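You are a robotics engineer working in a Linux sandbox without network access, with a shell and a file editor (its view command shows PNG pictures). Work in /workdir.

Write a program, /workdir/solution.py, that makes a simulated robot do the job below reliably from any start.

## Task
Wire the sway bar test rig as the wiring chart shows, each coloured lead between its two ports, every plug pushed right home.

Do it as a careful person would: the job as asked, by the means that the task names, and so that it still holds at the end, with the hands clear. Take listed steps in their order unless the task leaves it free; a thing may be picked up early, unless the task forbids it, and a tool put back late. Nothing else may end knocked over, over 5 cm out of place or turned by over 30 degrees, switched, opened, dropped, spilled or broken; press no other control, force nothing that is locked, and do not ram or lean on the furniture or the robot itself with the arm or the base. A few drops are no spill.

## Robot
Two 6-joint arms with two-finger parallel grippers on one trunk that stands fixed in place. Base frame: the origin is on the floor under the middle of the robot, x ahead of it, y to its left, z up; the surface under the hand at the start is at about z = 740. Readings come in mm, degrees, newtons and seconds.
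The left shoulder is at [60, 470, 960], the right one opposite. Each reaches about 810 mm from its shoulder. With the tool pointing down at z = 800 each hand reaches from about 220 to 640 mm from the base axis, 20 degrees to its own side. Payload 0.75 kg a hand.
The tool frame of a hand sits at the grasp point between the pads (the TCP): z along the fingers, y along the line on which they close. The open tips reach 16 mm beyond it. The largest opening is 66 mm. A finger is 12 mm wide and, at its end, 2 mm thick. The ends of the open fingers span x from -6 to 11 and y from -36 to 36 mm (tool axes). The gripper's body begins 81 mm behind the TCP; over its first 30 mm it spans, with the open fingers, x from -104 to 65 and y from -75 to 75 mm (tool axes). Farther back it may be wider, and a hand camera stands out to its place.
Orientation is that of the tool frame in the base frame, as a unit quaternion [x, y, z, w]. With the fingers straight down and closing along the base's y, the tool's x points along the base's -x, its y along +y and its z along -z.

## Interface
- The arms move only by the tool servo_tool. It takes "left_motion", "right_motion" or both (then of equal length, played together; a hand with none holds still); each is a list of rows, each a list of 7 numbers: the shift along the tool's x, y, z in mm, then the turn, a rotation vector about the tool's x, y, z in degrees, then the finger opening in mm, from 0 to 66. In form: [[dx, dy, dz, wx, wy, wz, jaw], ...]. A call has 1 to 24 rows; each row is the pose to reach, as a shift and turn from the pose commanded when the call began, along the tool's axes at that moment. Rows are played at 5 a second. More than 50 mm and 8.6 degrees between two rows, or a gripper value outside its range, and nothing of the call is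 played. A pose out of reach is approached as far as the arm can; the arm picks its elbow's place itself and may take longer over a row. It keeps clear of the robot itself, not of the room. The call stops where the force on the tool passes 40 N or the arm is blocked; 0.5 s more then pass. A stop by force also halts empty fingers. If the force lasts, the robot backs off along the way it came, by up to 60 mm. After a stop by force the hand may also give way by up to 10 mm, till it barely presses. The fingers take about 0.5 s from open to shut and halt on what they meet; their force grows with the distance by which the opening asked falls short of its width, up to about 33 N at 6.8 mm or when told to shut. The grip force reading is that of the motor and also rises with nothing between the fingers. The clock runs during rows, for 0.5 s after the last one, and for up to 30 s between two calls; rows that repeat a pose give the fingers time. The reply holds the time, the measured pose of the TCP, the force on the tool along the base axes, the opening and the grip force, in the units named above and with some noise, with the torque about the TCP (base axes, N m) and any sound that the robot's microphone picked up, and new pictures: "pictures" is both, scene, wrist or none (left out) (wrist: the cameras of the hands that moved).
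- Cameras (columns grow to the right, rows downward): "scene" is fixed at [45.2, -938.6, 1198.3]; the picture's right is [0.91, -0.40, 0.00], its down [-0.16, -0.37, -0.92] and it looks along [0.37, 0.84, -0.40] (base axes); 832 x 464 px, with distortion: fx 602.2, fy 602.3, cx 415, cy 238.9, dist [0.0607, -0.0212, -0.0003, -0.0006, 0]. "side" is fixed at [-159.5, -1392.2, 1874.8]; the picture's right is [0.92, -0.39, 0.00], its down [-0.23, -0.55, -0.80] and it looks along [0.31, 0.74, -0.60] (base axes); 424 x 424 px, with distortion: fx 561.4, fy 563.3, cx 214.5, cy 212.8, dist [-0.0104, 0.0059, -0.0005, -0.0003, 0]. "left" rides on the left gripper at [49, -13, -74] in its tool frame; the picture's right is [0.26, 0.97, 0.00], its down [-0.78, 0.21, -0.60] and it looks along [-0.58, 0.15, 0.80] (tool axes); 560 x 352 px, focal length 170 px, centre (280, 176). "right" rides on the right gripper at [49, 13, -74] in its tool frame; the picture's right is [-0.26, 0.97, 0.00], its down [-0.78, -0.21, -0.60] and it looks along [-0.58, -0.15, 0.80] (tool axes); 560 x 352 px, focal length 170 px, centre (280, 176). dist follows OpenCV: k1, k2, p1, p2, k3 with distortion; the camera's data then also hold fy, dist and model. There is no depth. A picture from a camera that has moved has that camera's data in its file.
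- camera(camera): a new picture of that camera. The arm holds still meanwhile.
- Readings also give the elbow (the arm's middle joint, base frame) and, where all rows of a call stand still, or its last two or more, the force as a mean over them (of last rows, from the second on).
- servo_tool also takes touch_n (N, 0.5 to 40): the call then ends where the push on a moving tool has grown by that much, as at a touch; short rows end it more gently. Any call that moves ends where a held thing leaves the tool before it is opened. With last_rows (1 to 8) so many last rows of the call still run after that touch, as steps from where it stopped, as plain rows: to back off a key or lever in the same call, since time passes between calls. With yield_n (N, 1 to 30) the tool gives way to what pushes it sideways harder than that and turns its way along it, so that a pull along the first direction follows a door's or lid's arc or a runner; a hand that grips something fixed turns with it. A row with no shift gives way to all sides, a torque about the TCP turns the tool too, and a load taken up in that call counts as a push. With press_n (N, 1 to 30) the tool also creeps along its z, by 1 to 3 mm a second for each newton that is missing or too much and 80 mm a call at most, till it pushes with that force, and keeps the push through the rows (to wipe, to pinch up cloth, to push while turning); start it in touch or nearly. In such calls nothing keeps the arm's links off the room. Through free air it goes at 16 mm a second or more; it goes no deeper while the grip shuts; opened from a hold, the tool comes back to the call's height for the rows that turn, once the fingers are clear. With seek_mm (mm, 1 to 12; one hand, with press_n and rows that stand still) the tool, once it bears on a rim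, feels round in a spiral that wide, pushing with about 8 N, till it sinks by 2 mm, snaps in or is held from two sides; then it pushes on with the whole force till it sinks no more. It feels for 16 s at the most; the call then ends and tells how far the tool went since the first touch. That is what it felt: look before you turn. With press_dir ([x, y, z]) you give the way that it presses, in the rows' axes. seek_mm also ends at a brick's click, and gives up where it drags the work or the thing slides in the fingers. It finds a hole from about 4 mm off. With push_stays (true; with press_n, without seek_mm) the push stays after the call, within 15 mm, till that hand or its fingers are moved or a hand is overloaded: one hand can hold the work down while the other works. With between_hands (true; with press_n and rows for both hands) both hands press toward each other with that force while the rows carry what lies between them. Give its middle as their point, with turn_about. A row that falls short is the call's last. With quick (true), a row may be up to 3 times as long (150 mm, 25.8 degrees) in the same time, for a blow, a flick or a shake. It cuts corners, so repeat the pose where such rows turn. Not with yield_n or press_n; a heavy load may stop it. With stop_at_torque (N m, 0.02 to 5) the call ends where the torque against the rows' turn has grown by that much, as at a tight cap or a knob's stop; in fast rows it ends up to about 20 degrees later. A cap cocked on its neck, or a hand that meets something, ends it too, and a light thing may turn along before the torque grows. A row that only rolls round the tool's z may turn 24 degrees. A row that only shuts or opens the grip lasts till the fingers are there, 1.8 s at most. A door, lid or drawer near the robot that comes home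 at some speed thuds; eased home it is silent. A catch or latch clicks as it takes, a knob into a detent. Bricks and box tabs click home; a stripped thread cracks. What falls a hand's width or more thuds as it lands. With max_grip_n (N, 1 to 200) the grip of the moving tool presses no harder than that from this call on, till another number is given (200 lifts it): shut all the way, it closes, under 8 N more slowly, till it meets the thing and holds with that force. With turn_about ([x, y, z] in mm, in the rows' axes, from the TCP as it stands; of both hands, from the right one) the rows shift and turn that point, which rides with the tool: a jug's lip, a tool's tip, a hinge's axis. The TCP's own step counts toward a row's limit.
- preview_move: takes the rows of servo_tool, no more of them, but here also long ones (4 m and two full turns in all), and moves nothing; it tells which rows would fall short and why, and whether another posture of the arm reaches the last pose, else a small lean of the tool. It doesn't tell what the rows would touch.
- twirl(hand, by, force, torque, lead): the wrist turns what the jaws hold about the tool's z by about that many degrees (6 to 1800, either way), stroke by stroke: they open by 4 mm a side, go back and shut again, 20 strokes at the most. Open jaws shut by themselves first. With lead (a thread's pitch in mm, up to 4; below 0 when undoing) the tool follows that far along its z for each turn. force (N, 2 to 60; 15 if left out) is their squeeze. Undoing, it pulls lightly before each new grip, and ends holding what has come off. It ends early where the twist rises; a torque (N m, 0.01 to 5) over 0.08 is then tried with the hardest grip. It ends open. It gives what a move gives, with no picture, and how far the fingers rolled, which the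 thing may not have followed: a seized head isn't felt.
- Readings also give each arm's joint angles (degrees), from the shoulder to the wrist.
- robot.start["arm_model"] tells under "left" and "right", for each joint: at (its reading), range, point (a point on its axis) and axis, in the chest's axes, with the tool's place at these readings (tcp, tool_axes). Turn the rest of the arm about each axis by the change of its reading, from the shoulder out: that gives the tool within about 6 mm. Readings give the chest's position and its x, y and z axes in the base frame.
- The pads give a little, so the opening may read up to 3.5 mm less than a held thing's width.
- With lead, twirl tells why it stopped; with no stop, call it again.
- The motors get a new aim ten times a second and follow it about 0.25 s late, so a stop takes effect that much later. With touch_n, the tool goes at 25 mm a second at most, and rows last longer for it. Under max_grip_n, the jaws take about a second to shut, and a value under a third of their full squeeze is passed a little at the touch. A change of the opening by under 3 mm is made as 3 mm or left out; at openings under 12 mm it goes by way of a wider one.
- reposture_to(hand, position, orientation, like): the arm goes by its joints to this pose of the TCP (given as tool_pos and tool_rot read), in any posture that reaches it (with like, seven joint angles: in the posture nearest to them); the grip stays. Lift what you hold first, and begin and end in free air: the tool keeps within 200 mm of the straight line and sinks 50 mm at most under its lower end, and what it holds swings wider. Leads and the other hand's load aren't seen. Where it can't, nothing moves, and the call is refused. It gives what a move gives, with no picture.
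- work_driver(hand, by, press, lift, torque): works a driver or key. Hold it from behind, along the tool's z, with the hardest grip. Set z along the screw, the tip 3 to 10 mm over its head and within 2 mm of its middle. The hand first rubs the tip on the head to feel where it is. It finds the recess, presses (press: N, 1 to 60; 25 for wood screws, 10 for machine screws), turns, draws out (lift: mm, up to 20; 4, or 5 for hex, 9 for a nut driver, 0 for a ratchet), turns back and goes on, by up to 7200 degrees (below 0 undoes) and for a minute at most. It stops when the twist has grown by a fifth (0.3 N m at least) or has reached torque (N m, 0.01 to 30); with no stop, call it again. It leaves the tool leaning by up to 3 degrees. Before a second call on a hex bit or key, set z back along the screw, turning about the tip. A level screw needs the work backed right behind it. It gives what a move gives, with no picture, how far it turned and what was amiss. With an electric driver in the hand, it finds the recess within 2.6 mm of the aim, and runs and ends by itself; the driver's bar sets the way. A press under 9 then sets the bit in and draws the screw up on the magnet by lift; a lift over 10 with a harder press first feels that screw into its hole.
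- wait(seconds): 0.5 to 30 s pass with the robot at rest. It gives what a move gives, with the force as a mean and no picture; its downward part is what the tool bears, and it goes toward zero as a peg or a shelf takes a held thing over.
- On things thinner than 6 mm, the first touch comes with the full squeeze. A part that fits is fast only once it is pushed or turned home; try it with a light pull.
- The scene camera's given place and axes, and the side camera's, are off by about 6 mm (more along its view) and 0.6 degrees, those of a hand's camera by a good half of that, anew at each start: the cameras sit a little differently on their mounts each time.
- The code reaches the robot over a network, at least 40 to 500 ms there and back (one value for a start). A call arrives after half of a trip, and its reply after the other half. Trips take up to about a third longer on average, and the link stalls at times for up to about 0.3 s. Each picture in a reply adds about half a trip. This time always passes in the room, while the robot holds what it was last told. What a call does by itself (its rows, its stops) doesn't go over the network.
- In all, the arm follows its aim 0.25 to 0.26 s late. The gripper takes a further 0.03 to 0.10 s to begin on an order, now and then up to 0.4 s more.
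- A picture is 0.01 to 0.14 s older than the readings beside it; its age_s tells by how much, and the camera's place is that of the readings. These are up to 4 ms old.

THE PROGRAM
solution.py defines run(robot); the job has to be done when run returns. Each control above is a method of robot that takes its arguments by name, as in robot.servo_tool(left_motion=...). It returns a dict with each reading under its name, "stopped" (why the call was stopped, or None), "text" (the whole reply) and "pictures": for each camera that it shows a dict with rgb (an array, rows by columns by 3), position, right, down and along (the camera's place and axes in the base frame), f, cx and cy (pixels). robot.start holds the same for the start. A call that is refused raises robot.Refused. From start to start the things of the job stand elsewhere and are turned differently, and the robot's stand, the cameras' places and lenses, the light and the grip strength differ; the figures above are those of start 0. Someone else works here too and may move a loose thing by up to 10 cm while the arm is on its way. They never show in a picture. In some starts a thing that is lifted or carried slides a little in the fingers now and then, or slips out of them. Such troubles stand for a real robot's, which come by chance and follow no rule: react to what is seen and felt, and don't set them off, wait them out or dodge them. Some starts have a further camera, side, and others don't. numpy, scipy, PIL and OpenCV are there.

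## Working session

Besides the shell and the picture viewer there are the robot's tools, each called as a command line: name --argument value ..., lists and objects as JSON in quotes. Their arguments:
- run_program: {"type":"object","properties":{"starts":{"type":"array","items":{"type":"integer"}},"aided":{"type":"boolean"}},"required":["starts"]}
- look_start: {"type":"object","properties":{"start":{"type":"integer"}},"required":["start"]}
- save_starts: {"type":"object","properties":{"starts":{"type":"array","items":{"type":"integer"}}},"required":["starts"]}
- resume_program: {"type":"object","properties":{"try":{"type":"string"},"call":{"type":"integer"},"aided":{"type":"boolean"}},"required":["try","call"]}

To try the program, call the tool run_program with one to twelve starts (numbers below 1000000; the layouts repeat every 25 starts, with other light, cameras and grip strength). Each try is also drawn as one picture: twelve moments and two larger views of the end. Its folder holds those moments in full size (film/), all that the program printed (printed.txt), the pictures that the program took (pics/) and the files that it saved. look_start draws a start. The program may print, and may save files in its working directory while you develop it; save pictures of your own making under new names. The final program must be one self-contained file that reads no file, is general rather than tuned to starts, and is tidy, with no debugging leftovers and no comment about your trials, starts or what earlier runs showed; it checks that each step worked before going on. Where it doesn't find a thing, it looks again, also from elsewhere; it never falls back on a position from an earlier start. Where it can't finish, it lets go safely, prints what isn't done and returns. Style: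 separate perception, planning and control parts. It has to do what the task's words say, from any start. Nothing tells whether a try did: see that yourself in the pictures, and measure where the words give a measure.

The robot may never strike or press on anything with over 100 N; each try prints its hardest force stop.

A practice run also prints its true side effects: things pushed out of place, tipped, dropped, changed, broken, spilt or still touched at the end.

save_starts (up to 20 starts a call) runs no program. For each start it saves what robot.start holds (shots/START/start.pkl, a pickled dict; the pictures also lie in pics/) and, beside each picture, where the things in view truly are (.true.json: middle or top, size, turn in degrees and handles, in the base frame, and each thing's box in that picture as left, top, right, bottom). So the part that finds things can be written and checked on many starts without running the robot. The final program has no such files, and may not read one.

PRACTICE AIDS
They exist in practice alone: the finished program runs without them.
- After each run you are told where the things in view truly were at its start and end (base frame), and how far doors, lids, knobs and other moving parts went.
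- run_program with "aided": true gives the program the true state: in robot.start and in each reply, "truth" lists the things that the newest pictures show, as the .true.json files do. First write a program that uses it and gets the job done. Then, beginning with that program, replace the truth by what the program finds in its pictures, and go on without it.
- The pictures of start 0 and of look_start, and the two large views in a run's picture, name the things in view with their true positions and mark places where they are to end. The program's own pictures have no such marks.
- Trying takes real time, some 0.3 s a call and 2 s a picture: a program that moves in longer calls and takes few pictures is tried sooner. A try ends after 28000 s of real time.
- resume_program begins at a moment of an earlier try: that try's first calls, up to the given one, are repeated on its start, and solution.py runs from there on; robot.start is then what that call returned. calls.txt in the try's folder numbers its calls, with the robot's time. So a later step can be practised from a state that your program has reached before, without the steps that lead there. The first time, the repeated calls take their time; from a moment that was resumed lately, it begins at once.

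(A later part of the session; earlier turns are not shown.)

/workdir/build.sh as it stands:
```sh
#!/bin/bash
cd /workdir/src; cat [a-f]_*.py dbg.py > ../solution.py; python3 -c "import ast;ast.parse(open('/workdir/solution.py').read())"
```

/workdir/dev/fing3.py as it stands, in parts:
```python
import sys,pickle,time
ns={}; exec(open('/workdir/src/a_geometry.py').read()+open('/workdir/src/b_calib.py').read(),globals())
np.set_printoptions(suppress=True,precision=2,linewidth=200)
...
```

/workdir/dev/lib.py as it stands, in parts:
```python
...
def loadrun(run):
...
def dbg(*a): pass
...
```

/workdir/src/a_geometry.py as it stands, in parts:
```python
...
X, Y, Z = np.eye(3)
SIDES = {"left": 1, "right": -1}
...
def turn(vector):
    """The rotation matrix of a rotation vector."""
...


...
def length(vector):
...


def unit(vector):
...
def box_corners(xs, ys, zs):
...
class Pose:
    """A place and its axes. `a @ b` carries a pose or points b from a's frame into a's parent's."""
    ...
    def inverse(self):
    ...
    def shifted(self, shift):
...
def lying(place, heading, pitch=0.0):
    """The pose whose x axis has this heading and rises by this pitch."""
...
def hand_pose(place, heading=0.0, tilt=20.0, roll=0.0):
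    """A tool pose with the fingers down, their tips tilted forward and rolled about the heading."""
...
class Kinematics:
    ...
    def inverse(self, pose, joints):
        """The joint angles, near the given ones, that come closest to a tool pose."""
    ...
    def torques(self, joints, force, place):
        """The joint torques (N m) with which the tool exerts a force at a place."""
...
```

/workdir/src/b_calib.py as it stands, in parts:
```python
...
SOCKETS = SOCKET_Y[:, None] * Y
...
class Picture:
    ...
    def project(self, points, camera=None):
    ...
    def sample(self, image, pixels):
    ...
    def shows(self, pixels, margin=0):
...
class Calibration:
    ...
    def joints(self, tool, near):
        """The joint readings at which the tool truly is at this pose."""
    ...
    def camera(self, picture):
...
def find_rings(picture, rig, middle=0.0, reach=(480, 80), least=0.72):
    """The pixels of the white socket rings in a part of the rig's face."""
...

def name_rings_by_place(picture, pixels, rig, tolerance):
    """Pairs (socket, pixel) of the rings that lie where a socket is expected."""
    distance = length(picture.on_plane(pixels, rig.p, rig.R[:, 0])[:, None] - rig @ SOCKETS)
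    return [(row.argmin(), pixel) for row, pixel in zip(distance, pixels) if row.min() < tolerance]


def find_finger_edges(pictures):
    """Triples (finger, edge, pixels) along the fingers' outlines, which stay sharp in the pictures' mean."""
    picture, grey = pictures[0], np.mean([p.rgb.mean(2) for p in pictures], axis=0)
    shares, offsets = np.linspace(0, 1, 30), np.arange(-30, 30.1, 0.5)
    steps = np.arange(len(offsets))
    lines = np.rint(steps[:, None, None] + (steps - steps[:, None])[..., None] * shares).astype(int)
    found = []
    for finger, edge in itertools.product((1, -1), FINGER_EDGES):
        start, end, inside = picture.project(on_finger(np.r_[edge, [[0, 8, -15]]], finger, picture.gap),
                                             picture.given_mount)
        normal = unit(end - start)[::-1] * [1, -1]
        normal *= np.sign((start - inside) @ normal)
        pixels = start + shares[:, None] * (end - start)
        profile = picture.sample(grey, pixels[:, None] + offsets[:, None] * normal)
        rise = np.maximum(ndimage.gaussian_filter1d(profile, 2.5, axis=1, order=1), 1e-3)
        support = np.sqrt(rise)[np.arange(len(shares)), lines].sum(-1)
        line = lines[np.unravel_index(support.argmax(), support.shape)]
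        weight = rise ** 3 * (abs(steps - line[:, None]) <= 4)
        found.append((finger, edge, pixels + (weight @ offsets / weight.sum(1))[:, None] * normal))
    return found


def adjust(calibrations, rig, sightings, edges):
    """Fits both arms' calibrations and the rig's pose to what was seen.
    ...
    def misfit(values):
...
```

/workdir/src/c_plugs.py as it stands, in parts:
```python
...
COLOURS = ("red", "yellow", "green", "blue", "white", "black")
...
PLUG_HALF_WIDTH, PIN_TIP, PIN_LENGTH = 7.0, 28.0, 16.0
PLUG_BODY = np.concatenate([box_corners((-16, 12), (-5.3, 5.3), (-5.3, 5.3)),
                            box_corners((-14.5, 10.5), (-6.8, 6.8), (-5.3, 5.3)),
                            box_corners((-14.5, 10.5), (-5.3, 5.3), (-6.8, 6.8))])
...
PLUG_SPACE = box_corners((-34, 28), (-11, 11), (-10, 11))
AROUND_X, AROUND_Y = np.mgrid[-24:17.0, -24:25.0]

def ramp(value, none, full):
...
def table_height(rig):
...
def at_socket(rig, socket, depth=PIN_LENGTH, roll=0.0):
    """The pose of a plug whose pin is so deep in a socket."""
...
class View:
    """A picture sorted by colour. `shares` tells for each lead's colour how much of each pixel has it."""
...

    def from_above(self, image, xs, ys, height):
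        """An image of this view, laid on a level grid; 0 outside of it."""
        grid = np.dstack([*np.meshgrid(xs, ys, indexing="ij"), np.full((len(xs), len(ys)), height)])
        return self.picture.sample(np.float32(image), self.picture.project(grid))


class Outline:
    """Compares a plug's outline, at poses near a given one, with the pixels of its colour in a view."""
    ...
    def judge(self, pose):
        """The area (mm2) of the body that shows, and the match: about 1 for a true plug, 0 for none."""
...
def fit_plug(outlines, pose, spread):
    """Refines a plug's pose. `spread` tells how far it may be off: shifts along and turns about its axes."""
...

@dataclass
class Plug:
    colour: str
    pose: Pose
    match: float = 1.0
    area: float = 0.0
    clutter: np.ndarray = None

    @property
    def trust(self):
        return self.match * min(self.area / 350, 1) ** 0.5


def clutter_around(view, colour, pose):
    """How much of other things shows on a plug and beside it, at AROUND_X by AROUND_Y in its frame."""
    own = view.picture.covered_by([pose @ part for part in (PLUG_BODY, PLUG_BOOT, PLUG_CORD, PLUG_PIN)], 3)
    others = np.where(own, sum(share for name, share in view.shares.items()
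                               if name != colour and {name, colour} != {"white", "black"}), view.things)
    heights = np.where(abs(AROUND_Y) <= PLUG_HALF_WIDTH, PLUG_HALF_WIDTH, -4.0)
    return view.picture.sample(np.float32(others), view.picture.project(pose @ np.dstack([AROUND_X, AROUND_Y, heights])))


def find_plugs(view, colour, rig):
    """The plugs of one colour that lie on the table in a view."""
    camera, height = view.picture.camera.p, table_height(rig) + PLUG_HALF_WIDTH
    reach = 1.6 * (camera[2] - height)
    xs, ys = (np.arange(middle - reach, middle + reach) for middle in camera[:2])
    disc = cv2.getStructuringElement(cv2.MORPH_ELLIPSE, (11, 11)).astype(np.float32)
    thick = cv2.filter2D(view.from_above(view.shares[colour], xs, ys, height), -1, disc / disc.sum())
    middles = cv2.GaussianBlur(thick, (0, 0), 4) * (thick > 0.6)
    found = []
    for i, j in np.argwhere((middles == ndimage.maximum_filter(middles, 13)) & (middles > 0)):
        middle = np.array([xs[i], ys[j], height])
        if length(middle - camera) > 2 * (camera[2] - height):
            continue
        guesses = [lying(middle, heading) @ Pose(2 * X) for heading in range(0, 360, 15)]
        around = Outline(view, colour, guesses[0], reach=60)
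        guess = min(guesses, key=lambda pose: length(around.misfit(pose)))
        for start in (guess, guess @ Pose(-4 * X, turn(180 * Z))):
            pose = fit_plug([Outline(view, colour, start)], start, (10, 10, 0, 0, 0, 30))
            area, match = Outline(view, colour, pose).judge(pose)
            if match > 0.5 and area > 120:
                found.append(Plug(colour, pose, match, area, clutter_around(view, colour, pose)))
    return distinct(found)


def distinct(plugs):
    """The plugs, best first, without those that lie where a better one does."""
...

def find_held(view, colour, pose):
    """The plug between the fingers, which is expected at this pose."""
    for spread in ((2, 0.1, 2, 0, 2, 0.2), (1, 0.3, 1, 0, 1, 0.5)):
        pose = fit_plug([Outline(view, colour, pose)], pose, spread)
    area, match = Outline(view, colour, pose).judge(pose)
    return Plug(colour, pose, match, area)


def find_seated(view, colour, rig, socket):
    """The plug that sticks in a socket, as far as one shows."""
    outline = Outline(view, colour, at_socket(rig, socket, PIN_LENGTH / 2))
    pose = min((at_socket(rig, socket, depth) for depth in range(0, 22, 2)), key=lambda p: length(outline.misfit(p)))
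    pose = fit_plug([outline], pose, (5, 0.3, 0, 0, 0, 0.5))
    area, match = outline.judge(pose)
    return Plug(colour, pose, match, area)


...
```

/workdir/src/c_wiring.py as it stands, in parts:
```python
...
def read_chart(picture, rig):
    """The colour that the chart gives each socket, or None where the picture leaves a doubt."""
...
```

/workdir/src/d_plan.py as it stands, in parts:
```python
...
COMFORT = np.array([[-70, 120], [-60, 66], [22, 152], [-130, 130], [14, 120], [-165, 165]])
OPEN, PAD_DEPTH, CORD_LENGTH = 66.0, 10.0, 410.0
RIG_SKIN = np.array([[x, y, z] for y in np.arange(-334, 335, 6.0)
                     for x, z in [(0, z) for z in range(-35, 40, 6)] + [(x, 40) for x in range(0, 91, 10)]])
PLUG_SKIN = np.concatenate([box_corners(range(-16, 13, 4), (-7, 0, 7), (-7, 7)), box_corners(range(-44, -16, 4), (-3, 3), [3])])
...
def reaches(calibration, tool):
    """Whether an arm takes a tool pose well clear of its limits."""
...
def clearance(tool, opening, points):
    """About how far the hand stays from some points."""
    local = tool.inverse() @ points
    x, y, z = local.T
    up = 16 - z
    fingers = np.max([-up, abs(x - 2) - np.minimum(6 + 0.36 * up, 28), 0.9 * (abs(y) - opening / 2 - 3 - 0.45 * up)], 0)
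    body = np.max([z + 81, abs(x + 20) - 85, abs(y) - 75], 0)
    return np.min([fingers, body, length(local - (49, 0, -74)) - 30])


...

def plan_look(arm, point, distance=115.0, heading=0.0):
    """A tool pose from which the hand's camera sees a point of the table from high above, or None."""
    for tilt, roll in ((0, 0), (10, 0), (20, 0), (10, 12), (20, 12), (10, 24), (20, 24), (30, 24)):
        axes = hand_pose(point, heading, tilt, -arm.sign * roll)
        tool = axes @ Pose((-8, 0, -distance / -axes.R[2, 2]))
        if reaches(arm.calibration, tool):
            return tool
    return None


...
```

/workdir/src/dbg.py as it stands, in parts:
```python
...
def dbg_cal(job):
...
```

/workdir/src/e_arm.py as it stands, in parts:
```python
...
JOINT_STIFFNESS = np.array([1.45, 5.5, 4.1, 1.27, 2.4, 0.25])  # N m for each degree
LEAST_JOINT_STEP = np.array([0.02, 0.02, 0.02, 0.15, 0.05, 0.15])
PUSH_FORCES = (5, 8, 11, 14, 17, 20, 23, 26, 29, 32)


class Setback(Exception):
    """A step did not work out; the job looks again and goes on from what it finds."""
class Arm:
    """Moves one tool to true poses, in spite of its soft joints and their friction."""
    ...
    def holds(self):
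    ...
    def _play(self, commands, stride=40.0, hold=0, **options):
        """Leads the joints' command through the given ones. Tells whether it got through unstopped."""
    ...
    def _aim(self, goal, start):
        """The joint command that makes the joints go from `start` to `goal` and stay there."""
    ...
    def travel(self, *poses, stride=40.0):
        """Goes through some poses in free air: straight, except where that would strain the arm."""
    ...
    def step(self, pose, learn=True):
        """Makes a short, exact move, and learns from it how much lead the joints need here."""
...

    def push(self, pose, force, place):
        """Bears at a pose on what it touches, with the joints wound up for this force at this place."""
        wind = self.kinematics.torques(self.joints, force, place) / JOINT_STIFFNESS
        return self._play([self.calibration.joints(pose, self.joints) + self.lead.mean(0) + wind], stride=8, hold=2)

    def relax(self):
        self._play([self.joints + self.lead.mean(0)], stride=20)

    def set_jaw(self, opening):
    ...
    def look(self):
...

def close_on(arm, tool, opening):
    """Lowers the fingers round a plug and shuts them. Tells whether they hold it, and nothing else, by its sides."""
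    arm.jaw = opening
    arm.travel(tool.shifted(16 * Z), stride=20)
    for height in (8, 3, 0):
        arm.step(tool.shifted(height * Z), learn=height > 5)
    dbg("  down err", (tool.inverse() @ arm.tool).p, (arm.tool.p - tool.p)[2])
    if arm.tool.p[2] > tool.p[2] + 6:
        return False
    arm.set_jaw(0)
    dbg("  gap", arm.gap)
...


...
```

View /workdir/pics/a.png

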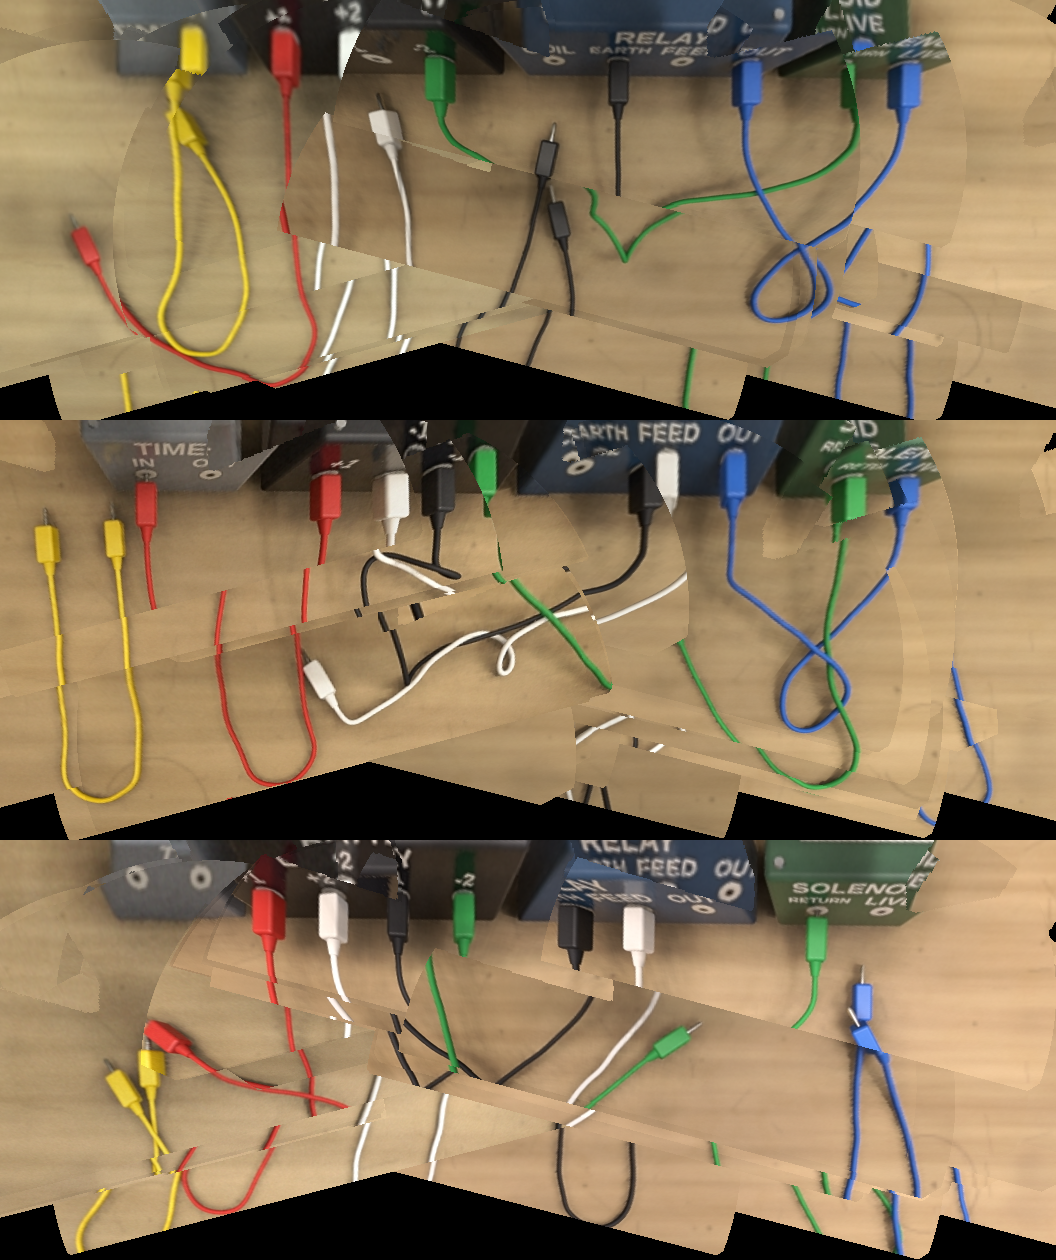

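```bash
cd /workdir && cp -r src dev/src_v1 && python3 - <<'E'
import re
p='src/e_arm.py'; s=open(p).read()
s=s.replace('''PUSH_FORCES = (5, 8, 11, 14, 17, 20, 23, 26, 29, 32)
''','''# Where a pin feels for its socket, sideways and upward of where that is expected.
TOUCHES = ((0, 0), (0, -3), (0, 3), (0, -6), (0, 6), (3, 0), (-3, 0))
# Each push has a force, a sideways sway and a rocking angle; a pin that is pushed straight tends to bind.
FIRST_PUSHES = ((5, 6, 0), (8, 0, 3), (10, 0, 3))
FURTHER_PUSHES = ((10, 0, 3), (12, 0, 3), (14, 0, 3), (14, 6, 5), (16, 0, 5), (18, 6, 3), (20, 0, 7), (22, 6, 3),
                  (24, 0, 5), (27, 0, 3), (30, 0, 3))
CAUGHT_DEPTH = 6.0
''')
a=s.index('    def push(self, pose, force, place):'); b=s.index('    def relax(self):')
s=s[:a]+'''    def push(self, poses, force, place):
        """Goes through some poses against what it touches, with the joints wound up for this force at this place."""
        goals = [self.calibration.joints(pose, self.joints) for pose in poses]
        ahead = self.calibration.joints(poses[0].shifted(5 * unit(force)), self.joints)
        wind = self._aim(ahead, goals[0]) - ahead + self.kinematics.torques(self.joints, force, place) / JOINT_STIFFNESS
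        return self._play([goal + wind for goal in goals], stride=8, hold=2)

'''+s[b:]
a=s.index('def close_on(')
s=s[:a]+'''def close_on(arm, grip):
    """Lowers the fingers round a plug and shuts them. Tells whether they hold what they should."""
    arm.jaw = grip.opening
    arm.travel(grip.tool.shifted(16 * grip.up), stride=20)
    for height in (8, 3, 0):
        arm.step(grip.tool.shifted(height * grip.up), learn=height > 5)
    dbg("  down err", (grip.tool.inverse() @ arm.tool).p, (arm.tool.p - grip.tool.p)[2])
    if (arm.tool.p - grip.tool.p) @ grip.up > 6:
        return False
    arm.set_jaw(0)
    dbg("  gap", arm.gap)
    return 12.0 < arm.gap < 13.8 if grip.firm else 1.5 < arm.gap < 16


def let_go(arm, opening=22.0):
    """Opens the fingers and draws them off what they held."""
    arm.relax()
    arm.set_jaw(opening)
    away = arm.tool @ Pose(-30 * Z)
    arm.travel(away, away.shifted(40 * Z), stride=20)


def held_pose(tool, plug_pose):
    """A plug's pose in the frame of the tool whose fingers have squared it up."""
    held = tool.inverse() @ plug_pose
    along, across = unit(held.R[:, 0] * [1, 0, 1]), np.sign(held.R[1, 1]) * Y
    return Pose(held.p * [1, 0, 1], np.c_[along, across, np.cross(along, across)])


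class Insertion:
    """An arm's work at a socket. `entering` is the plug's pose with its pin's tip in the mouth."""

    def __init__(self, arm, entering, held):
        self.arm, self.mouth, self.held = arm, entering @ Pose(PIN_TIP * X), held @ Pose(PIN_TIP * X)
        arm.snapped = False

    @property
    def tip(self):
        """The pin's tip: its depth, and how far it lies beside and over the socket's axis."""
        return (self.mouth.inverse() @ self.arm.tool @ self.held).p

    def tool_at(self, depth, aside=0.0, pitch=0.0):
        return self.mouth @ Pose((depth, aside, 0), turn(pitch * Y)) @ self.held.inverse()

    def bear(self, force, sway, rock):
        """Bears on the plug along its pin, swaying and rocking it about its tip. Tells whether the arm went on."""
        depth = self.tip[0] + np.sign(force)
        poses = [self.tool_at(depth, way * sway, way * rock) for way in (0, 1, 1, -1, -1, 0)]
        went_on = self.arm.push(poses, force * self.mouth.R[:, 0], self.mouth @ (depth * X))
        dbg("  push", force, self.tip, "SNAP" * self.arm.snapped)
        if not self.arm.holds:
            raise Setback("the plug has slipped out of the fingers")
        return went_on

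    def line_up(self):
        """Brings the pin's tip right in front of the mouth, then up to it."""
        for _ in range(3):
            self.arm.travel(self.tool_at(-22), stride=20)
            for depth in (-15, -10, -6):
                self.arm.step(self.tool_at(depth), learn=depth > -15)
            dbg("  lined", self.tip)
            if length(self.tip[1:]) < 1:
                break
        for depth in (-3, -1, 1, 3):
            self.arm.step(self.tool_at(depth), learn=False)
            dbg("  creep", depth, self.tip)
            if depth - self.tip[0] > 1.5:
                break

    def enter(self):
        """Feels for the socket till the pin is caught in it. Tells whether it is."""
        expected = self.mouth
        for aside, up in TOUCHES:
            self.mouth = expected @ Pose((0, aside, up))
            dbg("  touch", aside, up)
            self.line_up()
            for push in FIRST_PUSHES:
                self.bear(*push)
                if self.tip[0] > CAUGHT_DEPTH:
                    return True
            self.arm.relax()
        self.arm.travel(self.tool_at(-30), stride=15)
        return False

    def push_home(self):
        """Pushes ever harder till the plug snaps in. Tells whether it did."""
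        for push in FURTHER_PUSHES:
            if self.arm.snapped or not self.bear(*push):
                break
        self.arm.relax()
        return self.arm.snapped

    def draw_out(self, most):
        """Pulls with up to so much force. Tells whether the plug came out."""
        for force in range(6, most + 1, 3):
            if not self.bear(-force, 0, 3 * (force > 6)) or self.tip[0] < -3:
                break
        self.arm.relax()
        return self.tip[0] < -3


'''
open(p,'w').write(s)

p='src/c_plugs.py'; s=open(p).read()
s=s.replace("AROUND_X, AROUND_Y = np.mgrid[-24:17.0, -24:25.0]","AROUND_X, AROUND_Y = np.mgrid[-42:17.0, -24:25.0]\nSHADE_SHIFT = 1.3 * X  # the shade at a plug's near end makes its colour show so much too far back")
a=s.index('def find_held('); b=s.index('def find_seated(')
s=s[:a]+s[b:]
s=s.replace("found.append(Plug(colour, pose, match, area, clutter_around(view, colour, pose)))","found.append(Plug(colour, pose @ Pose(SHADE_SHIFT), match, area, clutter_around(view, colour, pose)))")
a=s.index('def find_seated(')
s=s[:a]+'''def seated_depth(view, colour, rig, socket):
    """How deep the pin of a plug of this colour sticks in a socket, or None where none shows there."""
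    outline = Outline(view, colour, at_socket(rig, socket, PIN_LENGTH / 2))
    pose = min((at_socket(rig, socket, depth) for depth in range(0, 22, 2)), key=lambda p: length(outline.misfit(p)))
    pose = fit_plug([outline], pose, (5, 0.3, 0, 0, 0, 0.5))
    depth, (area, match) = (rig.inverse() @ pose @ (PIN_TIP * X + SHADE_SHIFT))[0], outline.judge(pose)
    dbg("  seated", socket, colour, depth, match, area)
    return depth if match > 0.45 else None


'''
open(p,'w').write(s)

p='src/b_calib.py'; s=open(p).read()
s=s.replace('''def find_finger_edges(''','''def count_explained(picture, named, rig, calibration):
    """How many of a picture's named rings lie right where a rig's pose and a calibration put them."""
    expected = picture.project(rig @ SOCKETS[[socket for socket, _ in named]], calibration.camera(picture))
    return (length(expected - [pixel for _, pixel in named]) < 0.8).sum()


def find_finger_edges(''')
open(p,'w').write(s)

p='src/d_plan.py'; s=open(p).read()
a=s.index('@dataclass\nclass Bench'); b=s.index('def plan_look(')
s=s[:a]+'''@dataclass
class Bench:
    """What is known of the work."""

    rig: Pose
    wiring: list = None                                # each socket's colour
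    loose: list = field(default_factory=list)          # the plugs on the table
    filled: dict = field(default_factory=dict)         # the sockets that hold their plug, with the depth that shows
    home: set = field(default_factory=set)             # those where it is right home
    presses: Counter = field(default_factory=Counter)  # how often each socket's plug was gripped anew
    failed: list = field(default_factory=list)         # the plugs, as they lay, that could not be taken up

    def obstacles(self, but=None):
        seated = [at_socket(self.rig, socket) @ PLUG_SKIN for socket in self.filled if socket != but]
        return np.concatenate([self.rig @ RIG_SKIN, *seated])

    def empty(self, colour):
        return [socket for socket in range(12) if self.wiring[socket] == colour and socket not in self.filled]

    def missing(self):
        """How many plugs are neither in a socket nor known to lie somewhere."""
        return 12 - len(self.filled) - len(self.loose)

    def failures(self, plug):
        return sum(other.colour == plug.colour and length(other.pose.p - plug.pose.p) < 20 for other in self.failed)

    def view(self, picture):
        """A view of the table, without the plugs that stick in the rig."""
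        return View(picture, self.rig, [at_socket(self.rig, socket) @ PLUG_SPACE for socket in self.filled])

    def update(self, view):
        """Replaces what was known of the loose plugs in a view by what it shows."""
        loose = []
        for colour in filter(self.empty, COLOURS):
            found = find_plugs(view, colour, self.rig)
            found += [Plug(colour, plug.pose, 0.98 * plug.match, plug.area, plug.clutter)
                      for plug in self.loose if plug.colour == colour and not view.shows_well(plug.pose)]
            found = sorted(distinct(found), key=lambda plug: 0.1 * self.failures(plug) - plug.trust)
            loose += found[:len(self.empty(colour))]
        self.loose = distinct(loose)


'''+s[b:]
a=s.index('@dataclass\nclass Grip')
s=s[:a]+'''@dataclass
class Grip:
    """A firm grip has the plug's body, pin forward; any other only serves to lay the plug out better."""

    tool: Pose
    opening: float
    cost: float = 0.0
    firm: bool = True
    up: np.ndarray = field(default_factory=Z.copy)  # the way from which the fingers come


def grip_pose(plug_pose, rig, tilt, along=-4.0, lift=0.0, swing=0.0):
    """The tool pose for a place along a plug, with the fingers' ends at least `lift` over the table."""
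    tool = plug_pose @ hand_pose(along * X, swing, tilt) @ Pose(-PAD_DEPTH * Z)
    lowest = (tool @ box_corners((-3, 8), (-8, 8), [16]))[:, 2].min()
    return tool.shifted(max(0, table_height(rig) + lift - lowest) * Z)


def grip_places(plug, failures):
    """Places along a plug for the fingers, the best first: (cost, along, opening, lift).

    Where a cord lies beside the plug, the fingers stay over that cord. After a failure other places go first.
    """
    places = []
    for along, opening in itertools.product((-4, -7, -1, -10, 2, 5, -13, -22, -33), (26, 20)):
        level, on_body = abs(AROUND_X - along) <= 8, along > -16
        on_top = plug.clutter[level & (abs(AROUND_Y) <= 5)].mean()
        beside = plug.clutter[level & (abs(AROUND_Y) > 8) & (abs(AROUND_Y) <= opening / 2 + 3)].mean()
        cost = 6 * on_top + 4 * beside + 0.03 * abs(along + 4) + 0.1 * (opening < 26) + (failures if on_body else 1.5)
        places.append((cost, along, opening, 4.0 * (on_body and beside > 0.08)))
    places.sort()
    tried = [place[1] for place in places[:1]] if failures % 2 else []
    return [place for place in places if all(abs(place[1] - along) > 5 for along in tried)]


def plan_grip(arm, plug, bench):
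    """The best grip on a loose plug, or None."""
    obstacles = bench.obstacles()
    obstacles = obstacles[length(obstacles - plug.pose.p) < 200]
    for swing in (0, 180):
        tilts = [tilt for tilt in (20, 10, 30, 0, 40, -10)
                 if reaches(arm.calibration, grip_pose(plug.pose, bench.rig, tilt, swing=swing).shifted(10 * Z))]
        for (cost, along, opening, lift), tilt in itertools.product(grip_places(plug, bench.failures(plug)), tilts):
            tool = grip_pose(plug.pose, bench.rig, tilt, along, lift, swing)
            if min(clearance(tool.shifted(up * Z), opening, obstacles) for up in (0, 15, 30)) > 1.5:
                return Grip(tool, opening, cost, firm=along > -16 and not swing and 0 <= tilt <= 30)
    return None


def plan_roll(arm, socket, held, rig):
    """The least roll about its pin with which an arm brings a held plug home in a socket, or None."""
    for roll in -arm.sign * np.array([0, 8, 16, 22, 28]):
        if reaches(arm.calibration, at_socket(rig, socket, PIN_LENGTH + 8, roll) @ held.inverse()):
            return roll
    return None


def cord_path(one, other):
    """About where the cord between two plugs comes to lie, seen from above."""
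    t = np.linspace(0, 1, 40)[:, None]
    for bend in range(20, 320, 15):
        (a, b), (d, c) = (end @ np.outer((-PIN_TIP, -PIN_TIP - bend), X) for end in (one, other))
        path = (1 - t) ** 3 * a + 3 * t * (1 - t) * ((1 - t) * b + t * c) + t ** 3 * d
        if length(np.diff(path, axis=0)).sum() > CORD_LENGTH:
            break
    return path[:, :2]


def burial(pose, socket, rig):
    """How far, from 0 to 1, a plug on the table lies under a socket's plug and the raised part of its cord."""
    x, y, _ = rig.inverse() @ pose.p - SOCKETS[socket]
    return np.exp(-(y / 32) ** 4) * ramp(x, -135, -70)


def hindrance(plug, socket, bench):
    """How much a plug in a socket would get in the way of the loose ones, or drag its twin along."""
    seated = at_socket(bench.rig, socket)
    others = [other for other in bench.loose if other is not plug]
    twins = [other.pose for other in others if other.colour == plug.colour]
    cost = sum(length(twin.p - seated.p) for twin in twins) / 250
    twins += [at_socket(bench.rig, other) for other in bench.filled if bench.wiring[other] == plug.colour]
    path = cord_path(seated, twins[0]) if twins else (seated @ np.outer(np.arange(-150, -20, 10), X))[:, :2]
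    for other in others:
        cost += 4 * burial(other.pose, socket, bench.rig)
        if other.colour != plug.colour:
            cost += np.exp(-(length(path - other.pose.p[:2]).min() / 30) ** 2)
    return cost


@dataclass
class Move:
    """An arm takes a plug to a socket, or else lays it out on the table for the arm that will."""

    cost: float
    arm: object
    plug: Plug
    socket: int
    taker: object = None


def plan_move(arms, bench, busy, plugs):
    """Of the moves with some loose plugs, the one that is the surest and hinders the later ones least, or None."""
    sockets = [socket for socket in range(12) if socket not in bench.filled]
    rolls = {(arm, socket): plan_roll(arm, socket, USUAL_HOLD, bench.rig) for arm in arms for socket in sockets}
    moves = []
    for arm, plug in itertools.product(arms, plugs):
        grip = plan_grip(arm, plug, bench)
        if grip is None:
            continue
        cost = grip.cost + 0.2 * (arm is not busy) + 0.5 * bench.failures(plug) + 3 * (1 - plug.trust)
        in_the_way = max(burial(plug.pose, socket, bench.rig) for socket in sockets)
        for socket in bench.empty(plug.colour):
            roll = rolls[arm, socket]
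            if grip.firm and roll is not None:
                moves.append(Move(cost + hindrance(plug, socket, bench) + abs(roll) / 40, arm, plug, socket))
            takers = [taker for taker in sorted(arms, key=lambda a: a is not arm) if rolls[taker, socket] is not None]
            if takers and (not grip.firm or roll is None or in_the_way > 0.5):
                moves.append(Move(cost + 4 - in_the_way, arm, plug, socket, takers[0]))
    return min(moves, key=lambda move: move.cost, default=None)


def plan_spot(arm, taker, held, bench, view, near):
    """Where an arm lays a held plug on bare table so that `taker` can grip it: the tool's pose, or None."""
    rig, obstacles = bench.rig, bench.obstacles()
    xs, ys = rig.p[0] + np.arange(-240, -50.0, 2), near[1] + np.arange(-130, 131.0, 2)
    busy = 1 - view.from_above(~view.hidden * (1 - view.things), xs, ys, table_height(rig) + 2)
    busy = 8 * cv2.GaussianBlur(busy, (0, 0), sigmaX=6, sigmaY=8)
    spots = []
    for i, j, heading in itertools.product(range(0, len(xs), 5), range(0, len(ys), 5), (0, 30, -30, 70, -70)):
        pose = Pose((xs[i], ys[j], table_height(rig) + PLUG_HALF_WIDTH))
        cost = busy[i, j] + length(pose.p[:2] - near[:2]) / 200 + abs(heading) / 30 + 2 * ramp(xs[i] - rig.p[0], -130, -60)
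        spots.append((cost + sum(length(plug.pose.p - pose.p) < 45 for plug in bench.loose), *pose.p, heading))
    for _, *place, heading in sorted(spots)[:1500]:
        pose = lying(place, heading)
        if all(any(reaches(taker.calibration, grip_pose(pose.shifted(aside * Y), rig, tilt)) for tilt in (20, 10, 0))
               for aside in (-25, 25)):
            for roll in (0, 10, 20):
                tool = (pose @ Pose((1 + roll / 5) * Z, turn(-arm.sign * roll * X))) @ held.inverse()
                if reaches(arm.calibration, tool) and clearance(tool, 30, obstacles) > 8:
                    return tool
    return None


'''
s=s.replace('''OPEN, PAD_DEPTH, CORD_LENGTH = 66.0, 10.0, 410.0
''','''OPEN, PAD_DEPTH, CORD_LENGTH = 66.0, 10.0, 410.0
USUAL_HOLD = (hand_pose(-4 * X) @ Pose(-PAD_DEPTH * Z)).inverse()  # a plug's pose in the tool's frame
''')
s=s.replace("    return np.min([fingers, body, length(local - (49, 0, -74)) - 30])","    return np.min([fingers, body, length(local - (49, 0, -74)) - 30], initial=np.inf)")
open(p,'w').write(s)

p='src/c_plugs.py'; s=open(p).read()
s=s.replace('''    def from_above(self''','''    def shows_well(self, pose):
        """Whether a plug at this pose would show whole, and steeply from above."""
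        pixels, offset = self.picture.project(pose @ PLUG_BODY), self.picture.camera.p - pose.p
        in_view = length(offset) < 1.4 * offset[2] and self.picture.shows(pixels, 10).all()
        return in_view and self.picture.sample(np.float32(self.hidden), pixels[None]).max() == 0

    def from_above(self''')
open(p,'w').write(s)
E
cat > src/f_job.py <<'E'
# ======================================================================================
# The job
# ======================================================================================

SEARCH_PLANE = lying((545, -100, 775), 0)  # upright across the table; the first pictures are searched on it
# Hand poses for pictures, for the left arm; the right one mirrors them. Place, heading, tilt:
FAR_LOOKS = ((400, 60, 900, 0, 50), (390, 130, 900, -5, 45), (400, 0, 890, -10, 50))
# Share of the way out to the rig's end, distance from its face, height, heading, tilt, roll:
NEAR_LOOKS = ((1.0, 65, 850, -15, 45, 0), (1.0, 70, 805, 15, 20, 0), (0.8, 65, 860, 0, 45, 20),
              (0.4, 65, 830, 15, 20, 0), (0.2, 70, 830, -30, 5, 0), (0.1, 80, 820, 0, 25, -20),
              (0.0, 65, 860, -15, 45, 0))
# Place in the rig's frame, tilt:
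CHART_LOOKS = ((0, -30, 290, 62), (-40, 30, 280, 60), (-40, -100, 280, 60), (-80, -30, 250, 60), (-110, -30, 190, 60))
# By how much each further round of pictures is taken from elsewhere.
ELSEWHERE = np.array([(0, 0, 0), (-25, 45, 20), (-10, -45, 10), (-45, 20, 40), (0, 80, 25)], float)
MOST_STEPS = 60


class Job:
    def __init__(self, robot):
        self.arms = [Arm(robot, side) for side in SIDES]
        self.bench = Bench(SEARCH_PLANE)
        self.busy = None  # the arm that is over the table
        self.held = None  # the plug that it holds, with its pose in the tool's frame
        self.surveys = 0

    # ---- Looking ----

    def park(self, arm):
        tool = arm.tool
        arm.jaw = OPEN
        arm.travel(tool.shifted(max(0, 880 - tool.p[2]) * Z), hand_pose((330, 380 * arm.sign, 980), tilt=10))

    def use(self, arm):
        """Clears the table for an arm."""
        if self.busy not in (arm, None):
            self.park(self.busy)
        self.busy = arm

    def look_from(self, arm, place, heading, tilt, roll=0):
        """A list of one picture, with the fingers tilted as far toward `tilt` as the arm allows; else of none."""
        for less in (0, 8, 16, 24):
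            tool = hand_pose(place, heading, tilt - less, roll)
            if reaches(arm.calibration, tool):
                self.use(arm)
                arm.travel(tool)
                return [arm.look()]
        dbg("unreachable look", arm.side, place)
        return []

    def look_at(self, arm, point, distance=115.0):
        """A picture of a point of the table from above, or None where the arm can't get one."""
        tool = plan_look(arm, np.r_[point[:2], table_height(self.bench.rig)], distance)
        if tool is None:
            return None
        self.use(arm)
        arm.jaw = OPEN
        arm.travel(arm.tool.shifted(max(0, 850 - arm.tool.p[2]) * Z), tool)
        return arm.look()

    def fit_rig(self, pictures, edges, least):
        """Fits the rig and the arms to the rings in the pictures, if that explains so many rings for each arm."""
        sightings, rig = [], self.bench.rig
        for arm in self.arms:
            for picture in map(arm.calibration.place, pictures[arm]):
                rings = find_rings(picture, rig)
                named = (name_rings_by_place if edges else name_rings_by_pattern)(picture, rings, rig)
                sightings += [(arm.side, picture, named)] * bool(named)
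        fitted, rig = adjust({arm.side: arm.calibration for arm in self.arms}, rig, sightings, edges)
        explained = Counter()
        for side, picture, named in sightings:
            explained[side] += count_explained(picture, named, rig, fitted[side])
        dbg("rings", [(side[0], len(named)) for side, _, named in sightings], dict(explained), rig.p, rig.heading)
        if min(explained[side] for side in SIDES) < least:
            return False
        self.bench.rig = rig
        for arm in self.arms:
            arm.calibration = fitted[arm.side]
        return True

    def find_rig(self, pictures):
        for shift in ELSEWHERE:
            for arm, (x, y, z, heading, tilt) in itertools.product(self.arms, FAR_LOOKS):
                pictures[arm] += self.look_from(arm, (x, y * arm.sign, z) + shift, heading * arm.sign, tilt)
            if self.fit_rig(pictures, {}, least=12):
                return
        raise Setback("the rig was not found")

    def calibrate(self, pictures):
        """Learns from close pictures of the rig where each arm's tool and camera truly are."""
        for shift in ELSEWHERE:
            rig = self.bench.rig
            for arm, (share, back, z, heading, tilt, roll) in itertools.product(self.arms[::-1], NEAR_LOOKS):
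                inner, outer = 30 * arm.sign, (rig @ SOCKETS[0 if arm.sign > 0 else 11])[1]
                place = (rig.p[0] - back, inner + share * (outer - inner), z) + shift
                pictures[arm] += self.look_from(arm, place, heading * arm.sign, tilt, roll * arm.sign)
            edges = {arm.side: (pictures[arm][0], find_finger_edges(pictures[arm])) for arm in self.arms}
            if self.fit_rig(pictures, edges, least=25) and self.fit_rig(pictures, edges, least=40):
                dbg_cal(self)
                return
        raise Setback("the sockets were not seen well enough")

    def find_wiring(self):
        rig = self.bench.rig
        arm = self.arms[int(rig.p[1] < 0)]
        for shift, (*place, tilt) in itertools.product(ELSEWHERE[:3], CHART_LOOKS):
            for picture in self.look_from(arm, rig @ place + shift * [1, 1, 0], 0, tilt):
                self.bench.wiring = read_chart(picture, rig)
            if self.bench.wiring:
                return
        raise Setback("the chart could not be read")

    def survey(self):
        """Looks the table over for the loose plugs, each time from other places."""
        bench, shift = self.bench, ELSEWHERE[self.surveys % len(ELSEWHERE)]
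        self.surveys += 1
        for row, y in enumerate((-330, -150, 20, 170, 340)[::-self.busy.sign]):
            for x in (-160, -70)[::(-1) ** row]:
                point = bench.rig @ (x, y, 0) + shift
                picture = self.look_at(self.arms[int(point[1] < 0)], point, 130)
                if picture:
                    bench.update(bench.view(picture))
        dbg("survey", [(p.colour, p.pose.p[:2].round().tolist(), round(p.pose.heading), round(p.trust, 2)) for p in bench.loose])

    def find_again(self, arm, plug):
        """Looks at a loose plug from right above it. Returns it, or None where it no longer lies there."""
        picture = self.look_at(arm, plug.pose.p)
        if picture:
            self.bench.update(self.bench.view(picture))
        return next_to(plug, self.bench.loose, 30)

    def see_depth(self, socket):
        """How deep a socket's plug shows to be in it, or None where no picture shows it there."""
        bench = self.bench
        point = at_socket(bench.rig, socket).p - 15 * X
        arms = sorted(self.arms, key=lambda arm: -arm.sign * point[1] - 60 * (arm is self.busy))
        for shift, arm in itertools.product(ELSEWHERE[:3], arms[:1]):
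            picture = self.look_at(arm, point + shift)
            if picture:
                bench.update(bench.view(picture))
                depth = seated_depth(View(picture, bench.rig), bench.wiring[socket], bench.rig, socket)
                if depth is not None:
                    return depth
        return None

    # ---- Handling ----

    def pick(self, arm, plug):
        """Takes a loose plug up, after a last look from close by. Returns the grip."""
        bench = self.bench
        grip, retry = plan_grip(arm, plug, bench), bench.failures(plug) > 0
        try:
            arm.jaw = 30
            arm.travel(grip.tool.shifted(80 * Z), grip.tool.shifted(38 * Z))
            seen = next_to(plug, find_plugs(bench.view(arm.look()), plug.colour, bench.rig), 12)
            if seen is None and not retry:
                raise Setback(f"the {plug.colour} plug does not show from close by")
            seen = seen or plug
            grip = plan_grip(arm, seen, bench) or grip
            dbg("  plug", seen.pose.p, seen.pose.heading, "moved", (plug.pose.inverse() @ seen.pose).p[:2], seen.trust,
                "grip", (seen.pose.inverse() @ grip.tool @ (PAD_DEPTH * Z))[::2], grip.opening, grip.cost, "" if grip.firm else "LOOSE")
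            if not close_on(arm, grip):
                raise Setback(f"the {plug.colour} plug was not gripped well")
        except Setback:
            bench.failed.append(plug)
            raise
        bench.loose = [other for other in bench.loose if other is not plug]
        self.held = Plug(plug.colour, held_pose(arm.tool, seen.pose))
        return grip

    def carry(self, arm, tool, height=50.0):
        """Draws the held plug out from under those in the rig, and carries it behind them, so high over them."""
        rig, start = self.bench.rig, arm.tool
        depth = (rig.inverse() @ start @ self.held.pose @ (PIN_TIP * X))[0]
        buried = any(burial(start @ self.held.pose, socket, rig) > 0.2 for socket in self.bench.filled)
        path = [start.shifted(7 * Z), start.shifted(7 * Z - max(0, depth + 50) * X)] if buried else [start]
        start, level, back = path[-1], rig.p[2] + height, rig.p[0] - 110
        path += [start.shifted(max(0, min(level, rig.p[2] + 25) - start.p[2]) * Z)]
        path += [Pose((min(pose.p[0], back), pose.p[1], level), pose.R) for pose in (start, tool)]
        arm.travel(*path, tool, stride=30)
        if not arm.holds:
            raise Setback(f"the {self.held.colour} plug has slipped out of the fingers")

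    def lay_down(self, arm, taker, near, view, height=50.0):
        """Lays the held plug on a bare spot near a place, and sees where it has come to lie."""
        tool = plan_spot(arm, taker, self.held.pose, self.bench, view, near)
        if tool is None:
            raise Setback("there is no room to lay a plug down")
        dbg("  spot", (tool @ self.held.pose).p, (tool @ self.held.pose).heading)
        self.carry(arm, tool.shifted(20 * Z), height)
        for lift in (10, 4, 0):
            arm.step(tool.shifted(lift * Z), learn=lift > 5)
        plug, self.held = Plug(self.held.colour, arm.tool @ self.held.pose), None
        let_go(arm, 26)
        self.find_again(arm, plug)

    def lay_out(self, move):
        """Lays a plug where it is in nobody's way and its taker can grip it."""
        arm, bench = move.arm, self.bench
        near = np.array([bench.rig.p[0] - 140, move.plug.pose.p[1] if move.taker is arm else 0])
        view = bench.view(self.look_at(arm, near, 130) or arm.look())
        grip = self.pick(arm, move.plug)
        self.lay_down(arm, move.taker, near, view, 50 if grip.firm else 0)

    def insert(self, move):
        arm, socket, rig = move.arm, move.socket, self.bench.rig
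        grip = self.pick(arm, move.plug)
        roll = plan_roll(arm, socket, self.held.pose, rig)
        if roll is None or not grip.firm:
            raise Setback("the plug is not held so that it can go in")
        work = Insertion(arm, at_socket(rig, socket, 0, roll), self.held.pose)
        self.carry(arm, work.tool_at(-70).shifted(15 * Z))
        if not work.enter():
            raise Setback("the pin did not find the socket")
        if not work.push_home() and work.draw_out(most=6):
            raise Setback("the pin was not in the socket")
        self.leave(arm, socket, arm.snapped)

    def leave(self, arm, socket, home):
        """Lets go of a plug in a socket, and sees whether it sticks there."""
        self.held = None
        self.bench.filled[socket] = 0.0
        let_go(arm)
        self.note(socket, self.see_depth(socket), home)

    def note(self, socket, depth, home):
        bench = self.bench
        bench.home.discard(socket)
        if depth is None:
            del bench.filled[socket]
        else:
            bench.filled[socket] = depth
            bench.home |= {socket} if home else set()

    def press_again(self, socket):
        """Grips a plug anew that sticks in its socket, and pushes it home; one that won't go is drawn out."""
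        bench, depth = self.bench, min(self.bench.filled[socket], PIN_LENGTH)
        bench.presses[socket] += 1
        dbg("PRESS", socket, depth)
        rolls = {arm: plan_roll(arm, socket, USUAL_HOLD, bench.rig) for arm in self.arms}
        arm = min((arm for arm in self.arms if rolls[arm] is not None), key=lambda arm: abs(rolls[arm]))
        pose = at_socket(bench.rig, socket, depth, rolls[arm])
        grip = Grip(pose @ USUAL_HOLD.inverse(), 26, up=pose.R[:, 2])
        self.use(arm)
        arm.jaw = grip.opening
        arm.travel(arm.tool.shifted(max(0, 850 - arm.tool.p[2]) * Z), grip.tool.shifted(65 * grip.up))
        if not close_on(arm, grip):
            raise Setback("the plug in the socket was not gripped well")
        held = held_pose(arm.tool, pose)
        work = Insertion(arm, at_socket(bench.rig, socket, 0, rolls[arm]), held)
        home = work.push_home() or depth > PIN_LENGTH - 2
        if not home and bench.presses[socket] % 2 == 0 and work.draw_out(most=21):
            self.held = Plug(bench.wiring[socket], held)
            del bench.filled[socket]
            raise Setback("the plug would not go home")
        self.leave(arm, socket, home)

    def recover(self):
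        """Frees the busy hand, laying down what it holds."""
        arm, rig = self.busy, self.bench.rig
        if self.held and arm.holds:
            near = np.array([rig.p[0] - 140, arm.tool.p[1]])
            arm.relax()
            self.carry(arm, Pose((min(arm.tool.p[0], rig.p[0] - 110), near[1], rig.p[2] + 60), arm.tool.R))
            self.lay_down(arm, arm, near, self.bench.view(arm.look()))
        elif arm.jaw < OPEN:
            lost, self.held = self.held, None
            let_go(arm, max(arm.gap + 8, 22))
            if lost:
                self.survey()

    # ---- The whole ----

    def inspect(self):
        """Sees whether every plug is still as deep as it was when it snapped in."""
        bench = self.bench
        for socket in sorted(bench.filled, reverse=self.busy.sign < 0):
            depth = self.see_depth(socket)
            if depth is None or depth < min(bench.filled[socket], PIN_LENGTH) - 2.5:
                self.note(socket, depth, home=False)
        return len(bench.home) == 12

    def next_step(self):
        bench = self.bench
        for socket in bench.filled.keys() - bench.home:
            if bench.presses[socket] < 6:
                return self.press_again(socket)
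        move = plan_move(self.arms, bench, self.busy, bench.loose)
        if move is None or (bench.missing() and self.surveys < 2):
            return self.survey()
        plug = self.find_again(move.arm, move.plug)
        checked = plug and plan_move([move.arm, *set(self.arms) - {move.arm}], bench, move.arm, [plug])
        if checked and checked.arm is move.arm and checked.cost < move.cost + 1:
            dbg("MOVE", checked.arm.side, plug.colour, plug.pose.p[:2], checked.socket, checked.taker and "LAYOUT " + checked.taker.side, checked.cost)
            (self.lay_out if checked.taker else self.insert)(checked)
        else:
            dbg("REPLAN", move.plug.colour, move.plug.pose.p[:2], move.cost, checked and checked.cost)

    def wire(self):
        for _ in range(MOST_STEPS):
            try:
                if len(self.bench.home) == 12 and self.inspect():
                    return
                self.next_step()
            except Setback as setback:
                dbg("SETBACK", setback)
                try:
                    self.recover()
                except Setback as setback:
                    dbg("SETBACK2", setback)
                    self.held = None
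                    let_go(self.busy)

    def run(self):
        for arm in self.arms:
            self.park(arm)
        pictures = {arm: [] for arm in self.arms}
        self.find_rig(pictures)
        self.calibrate(pictures)
        self.find_wiring()
        self.wire()
        self.park(self.busy)
        print("home", sorted(self.bench.home), "filled", sorted(self.bench.filled.keys() - self.bench.home))


def run(robot):
    Job(robot).run()


E
python3 - <<'E'
p='/workdir/src/c_plugs.py'; s=open(p).read()
s=s.replace('''def seated_depth(''','''def next_to(plug, plugs, reach):
    """Of some plugs, the nearest one of a plug's colour within this reach of it, or None."""
    near = [other for other in plugs if other.colour == plug.colour and length(other.pose.p - plug.pose.p) < reach]
    return min(near, key=lambda other: length(other.pose.p - plug.pose.p), default=None)


def seated_depth(''')
open(p,'w').write(s)
p='/workdir/src/b_calib.py'; s=open(p).read()
s=s.replace("def name_rings_by_place(picture, pixels, rig, tolerance):","def name_rings_by_place(picture, pixels, rig, tolerance=12.0):")
open(p,'w').write(s)
E
cat > dev/show.py <<'E'
import sys,glob,re
for run in sys.argv[1:]:
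  for d in sorted(glob.glob(f'/workdir/runs/{run}')):
    print('==',d[14:],open(d+'/printed.txt').read().replace('\n',' ')[:300]); out=[]; L=open(d+'/dbg.txt').read().split('\n')
    for i,l in enumerate(L):
        l=re.sub(r'\[ +','[',re.sub(r' +',' ',l)); l=re.sub(r' +\]',']',l)
        w=l.split()
        if len(w)<2: continue
        if w[1]=='creep' and 'creep' in L[i+1]: continue
        if w[1]=='rings': l=re.sub(r"\[\(.*\)\]",'',l)
        if w[1]=='survey': l=l.replace("'",'').replace('.0,',',').replace('.0]',']').replace(', ',' ')
        if w[1]=='push' and 'push' in L[i+1]: out[-1]+=' %s:%s'%(w[2],w[3][1:]); continue
        if w[1]=='touch' and w[2:]==['0','0']: continue
        if w[1]=='STOP': out[-1]+=' | STOP '+' '.join(w[8:17]); continue
        if w[1]=='down': w=w[:2]+w[-1:]
        if w[1] in('plug','down','gap','held','creep','push','seated','lined','touch','spot') and out: out[-1]+=' | '+' '.join(w[1:])
        else: out.append(l)
    print('\n'.join(out))
E
./build.sh && cd dev && cat > t4.py <<'E'
from lib import *
import time
class A: pass
for run in ('012_start0','012_start4','012_start7','012_start9'):
    P,rig,cal,log=loadrun(run); arms=[]
    for s in SIDES:
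        a=A(); a.side=s; a.sign=SIDES[s]; a.calibration=cal[s]; arms.append(a)
    b=Bench(rig,'red yellow red white black green yellow black white blue green blue'.split())
    for p in P[21:31]: b.update(b.view(p))
    print(run,len(b.loose)); busy=arms[0]; out=[]; t=time.time()
    for k in range(16):
        m=plan_move(arms,b,busy,b.loose) if b.loose else None
        if not m: break
        busy=m.arm; b.loose=[p for p in b.loose if p is not m.plug]
        out.append('%s %s%s>%d%s %.1f'%(m.arm.side[0],m.plug.colour,m.plug.pose.p[:2].round().astype(int).tolist(),m.socket,'L'*bool(m.taker),m.cost))
        if m.taker:
            near=np.array([rig.p[0]-140,m.plug.pose.p[1] if m.taker is m.arm else 0]); p=min(P[21:31],key=lambda p:length(p.tool.p[:2]-near))
            t0=time.time(); tool=plan_spot(m.arm,m.taker,USUAL_HOLD,b,b.view(p),near); out.append('spot %s %.1fs'%((tool@USUAL_HOLD).p,time.time()-t0))
            b.loose.append(Plug(m.plug.colour,lying((tool@USUAL_HOLD).p,0),1,400,0*AROUND_X))
        else: b.filled[m.socket]=16
    print(' | '.join(out),time.time()-t)
E
python3 t4.py
```

```text
012_start0 12
l yellow[456, 197]>1 0.6 | l red[438, 42]>0 0.9 | l red[415, 93]>2 0.2 | r green[500, -330]>10 1.0 | r blue[518, -431]>11 0.9 | l white[406, -28]>3 1.2 | r white[428, -77]>8 0.9 | r green[481, -277]>5 0.4 | r blue[542, -482]>9 0.6 | r black[461, -166]>7 0.8 | r black[491, -116]>4 0.7 | l yellow[450, 252]>6L 4.3 | spot [371.78  40.   748.55] 0.1s | r yellow[372, 40]>6 0.2 1.79006028175354
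012_start4 12
l red[410, 66]>2 0.8 | r blue[445, -395]>11 1.0 | r green[428, -333]>10 0.8 | r green[434, -277]>5 0.5 | r blue[441, -450]>9 0.4 | r black[451, -188]>7 0.9 | r white[424, -9]>8 1.2 | l white[404, -59]>3 0.9 | r black[475, -138]>4 0.8 | l yellow[415, 176]>1 1.3 | l red[425, 108]>0 0.4 | l yellow[411, 232]>6L 4.2 | spot [388.6   30.   748.47] 0.1s | r yellow[389, 30]>6 0.2 1.56732177734375
012_start7 12
l red[494, 72]>2 0.4 | r blue[467, -397]>11 1.0 | r green[505, -329]>10 0.8 | r black[449, -167]>7 1.3 | r white[461, -100]>3 1.8 | l red[497, 128]>0 2.8 | l yellow[499, 281]>1 0.5 | r black[439, -224]>4 3.1 | r white[445, -45]>8 1.1 | r green[486, -276]>5 0.4 | r blue[482, -450]>9 0.5 | l yellow[504, 225]>6L 6.5 | spot [390.72   0.   748.85] 0.1s | r yellow[391, 0]>6 0.2 1.7487163543701172
012_start9 12
l red[502, 79]>2 0.7 | r blue[453, -415]>11 1.1 | r green[445, -336]>10 0.9 | l yellow[424, 167]>1 1.9 | r black[494, -211]>7 2.2 | r white[501, -30]>8 1.2 | r blue[456, -471]>9 2.7 | l red[478, 29]>0L 3.4 | spot [395.15  39.35 747.54] 0.1s | r white[486, -84]>3 1.7 | r green[419, -286]>5 0.4 | l yellow[459, 185]>6L 3.7 | spot [375.15 -20.   747.54] 0.1s | l red[395, 39]>0 0.0 | r black[496, -156]>4L 3.9 | spot [ 395.15 -125.55  747.54] 0.1s | r yellow[375, -20]>6 0.4 | r black[395, -126]>4 0.2 2.405740261077881
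```

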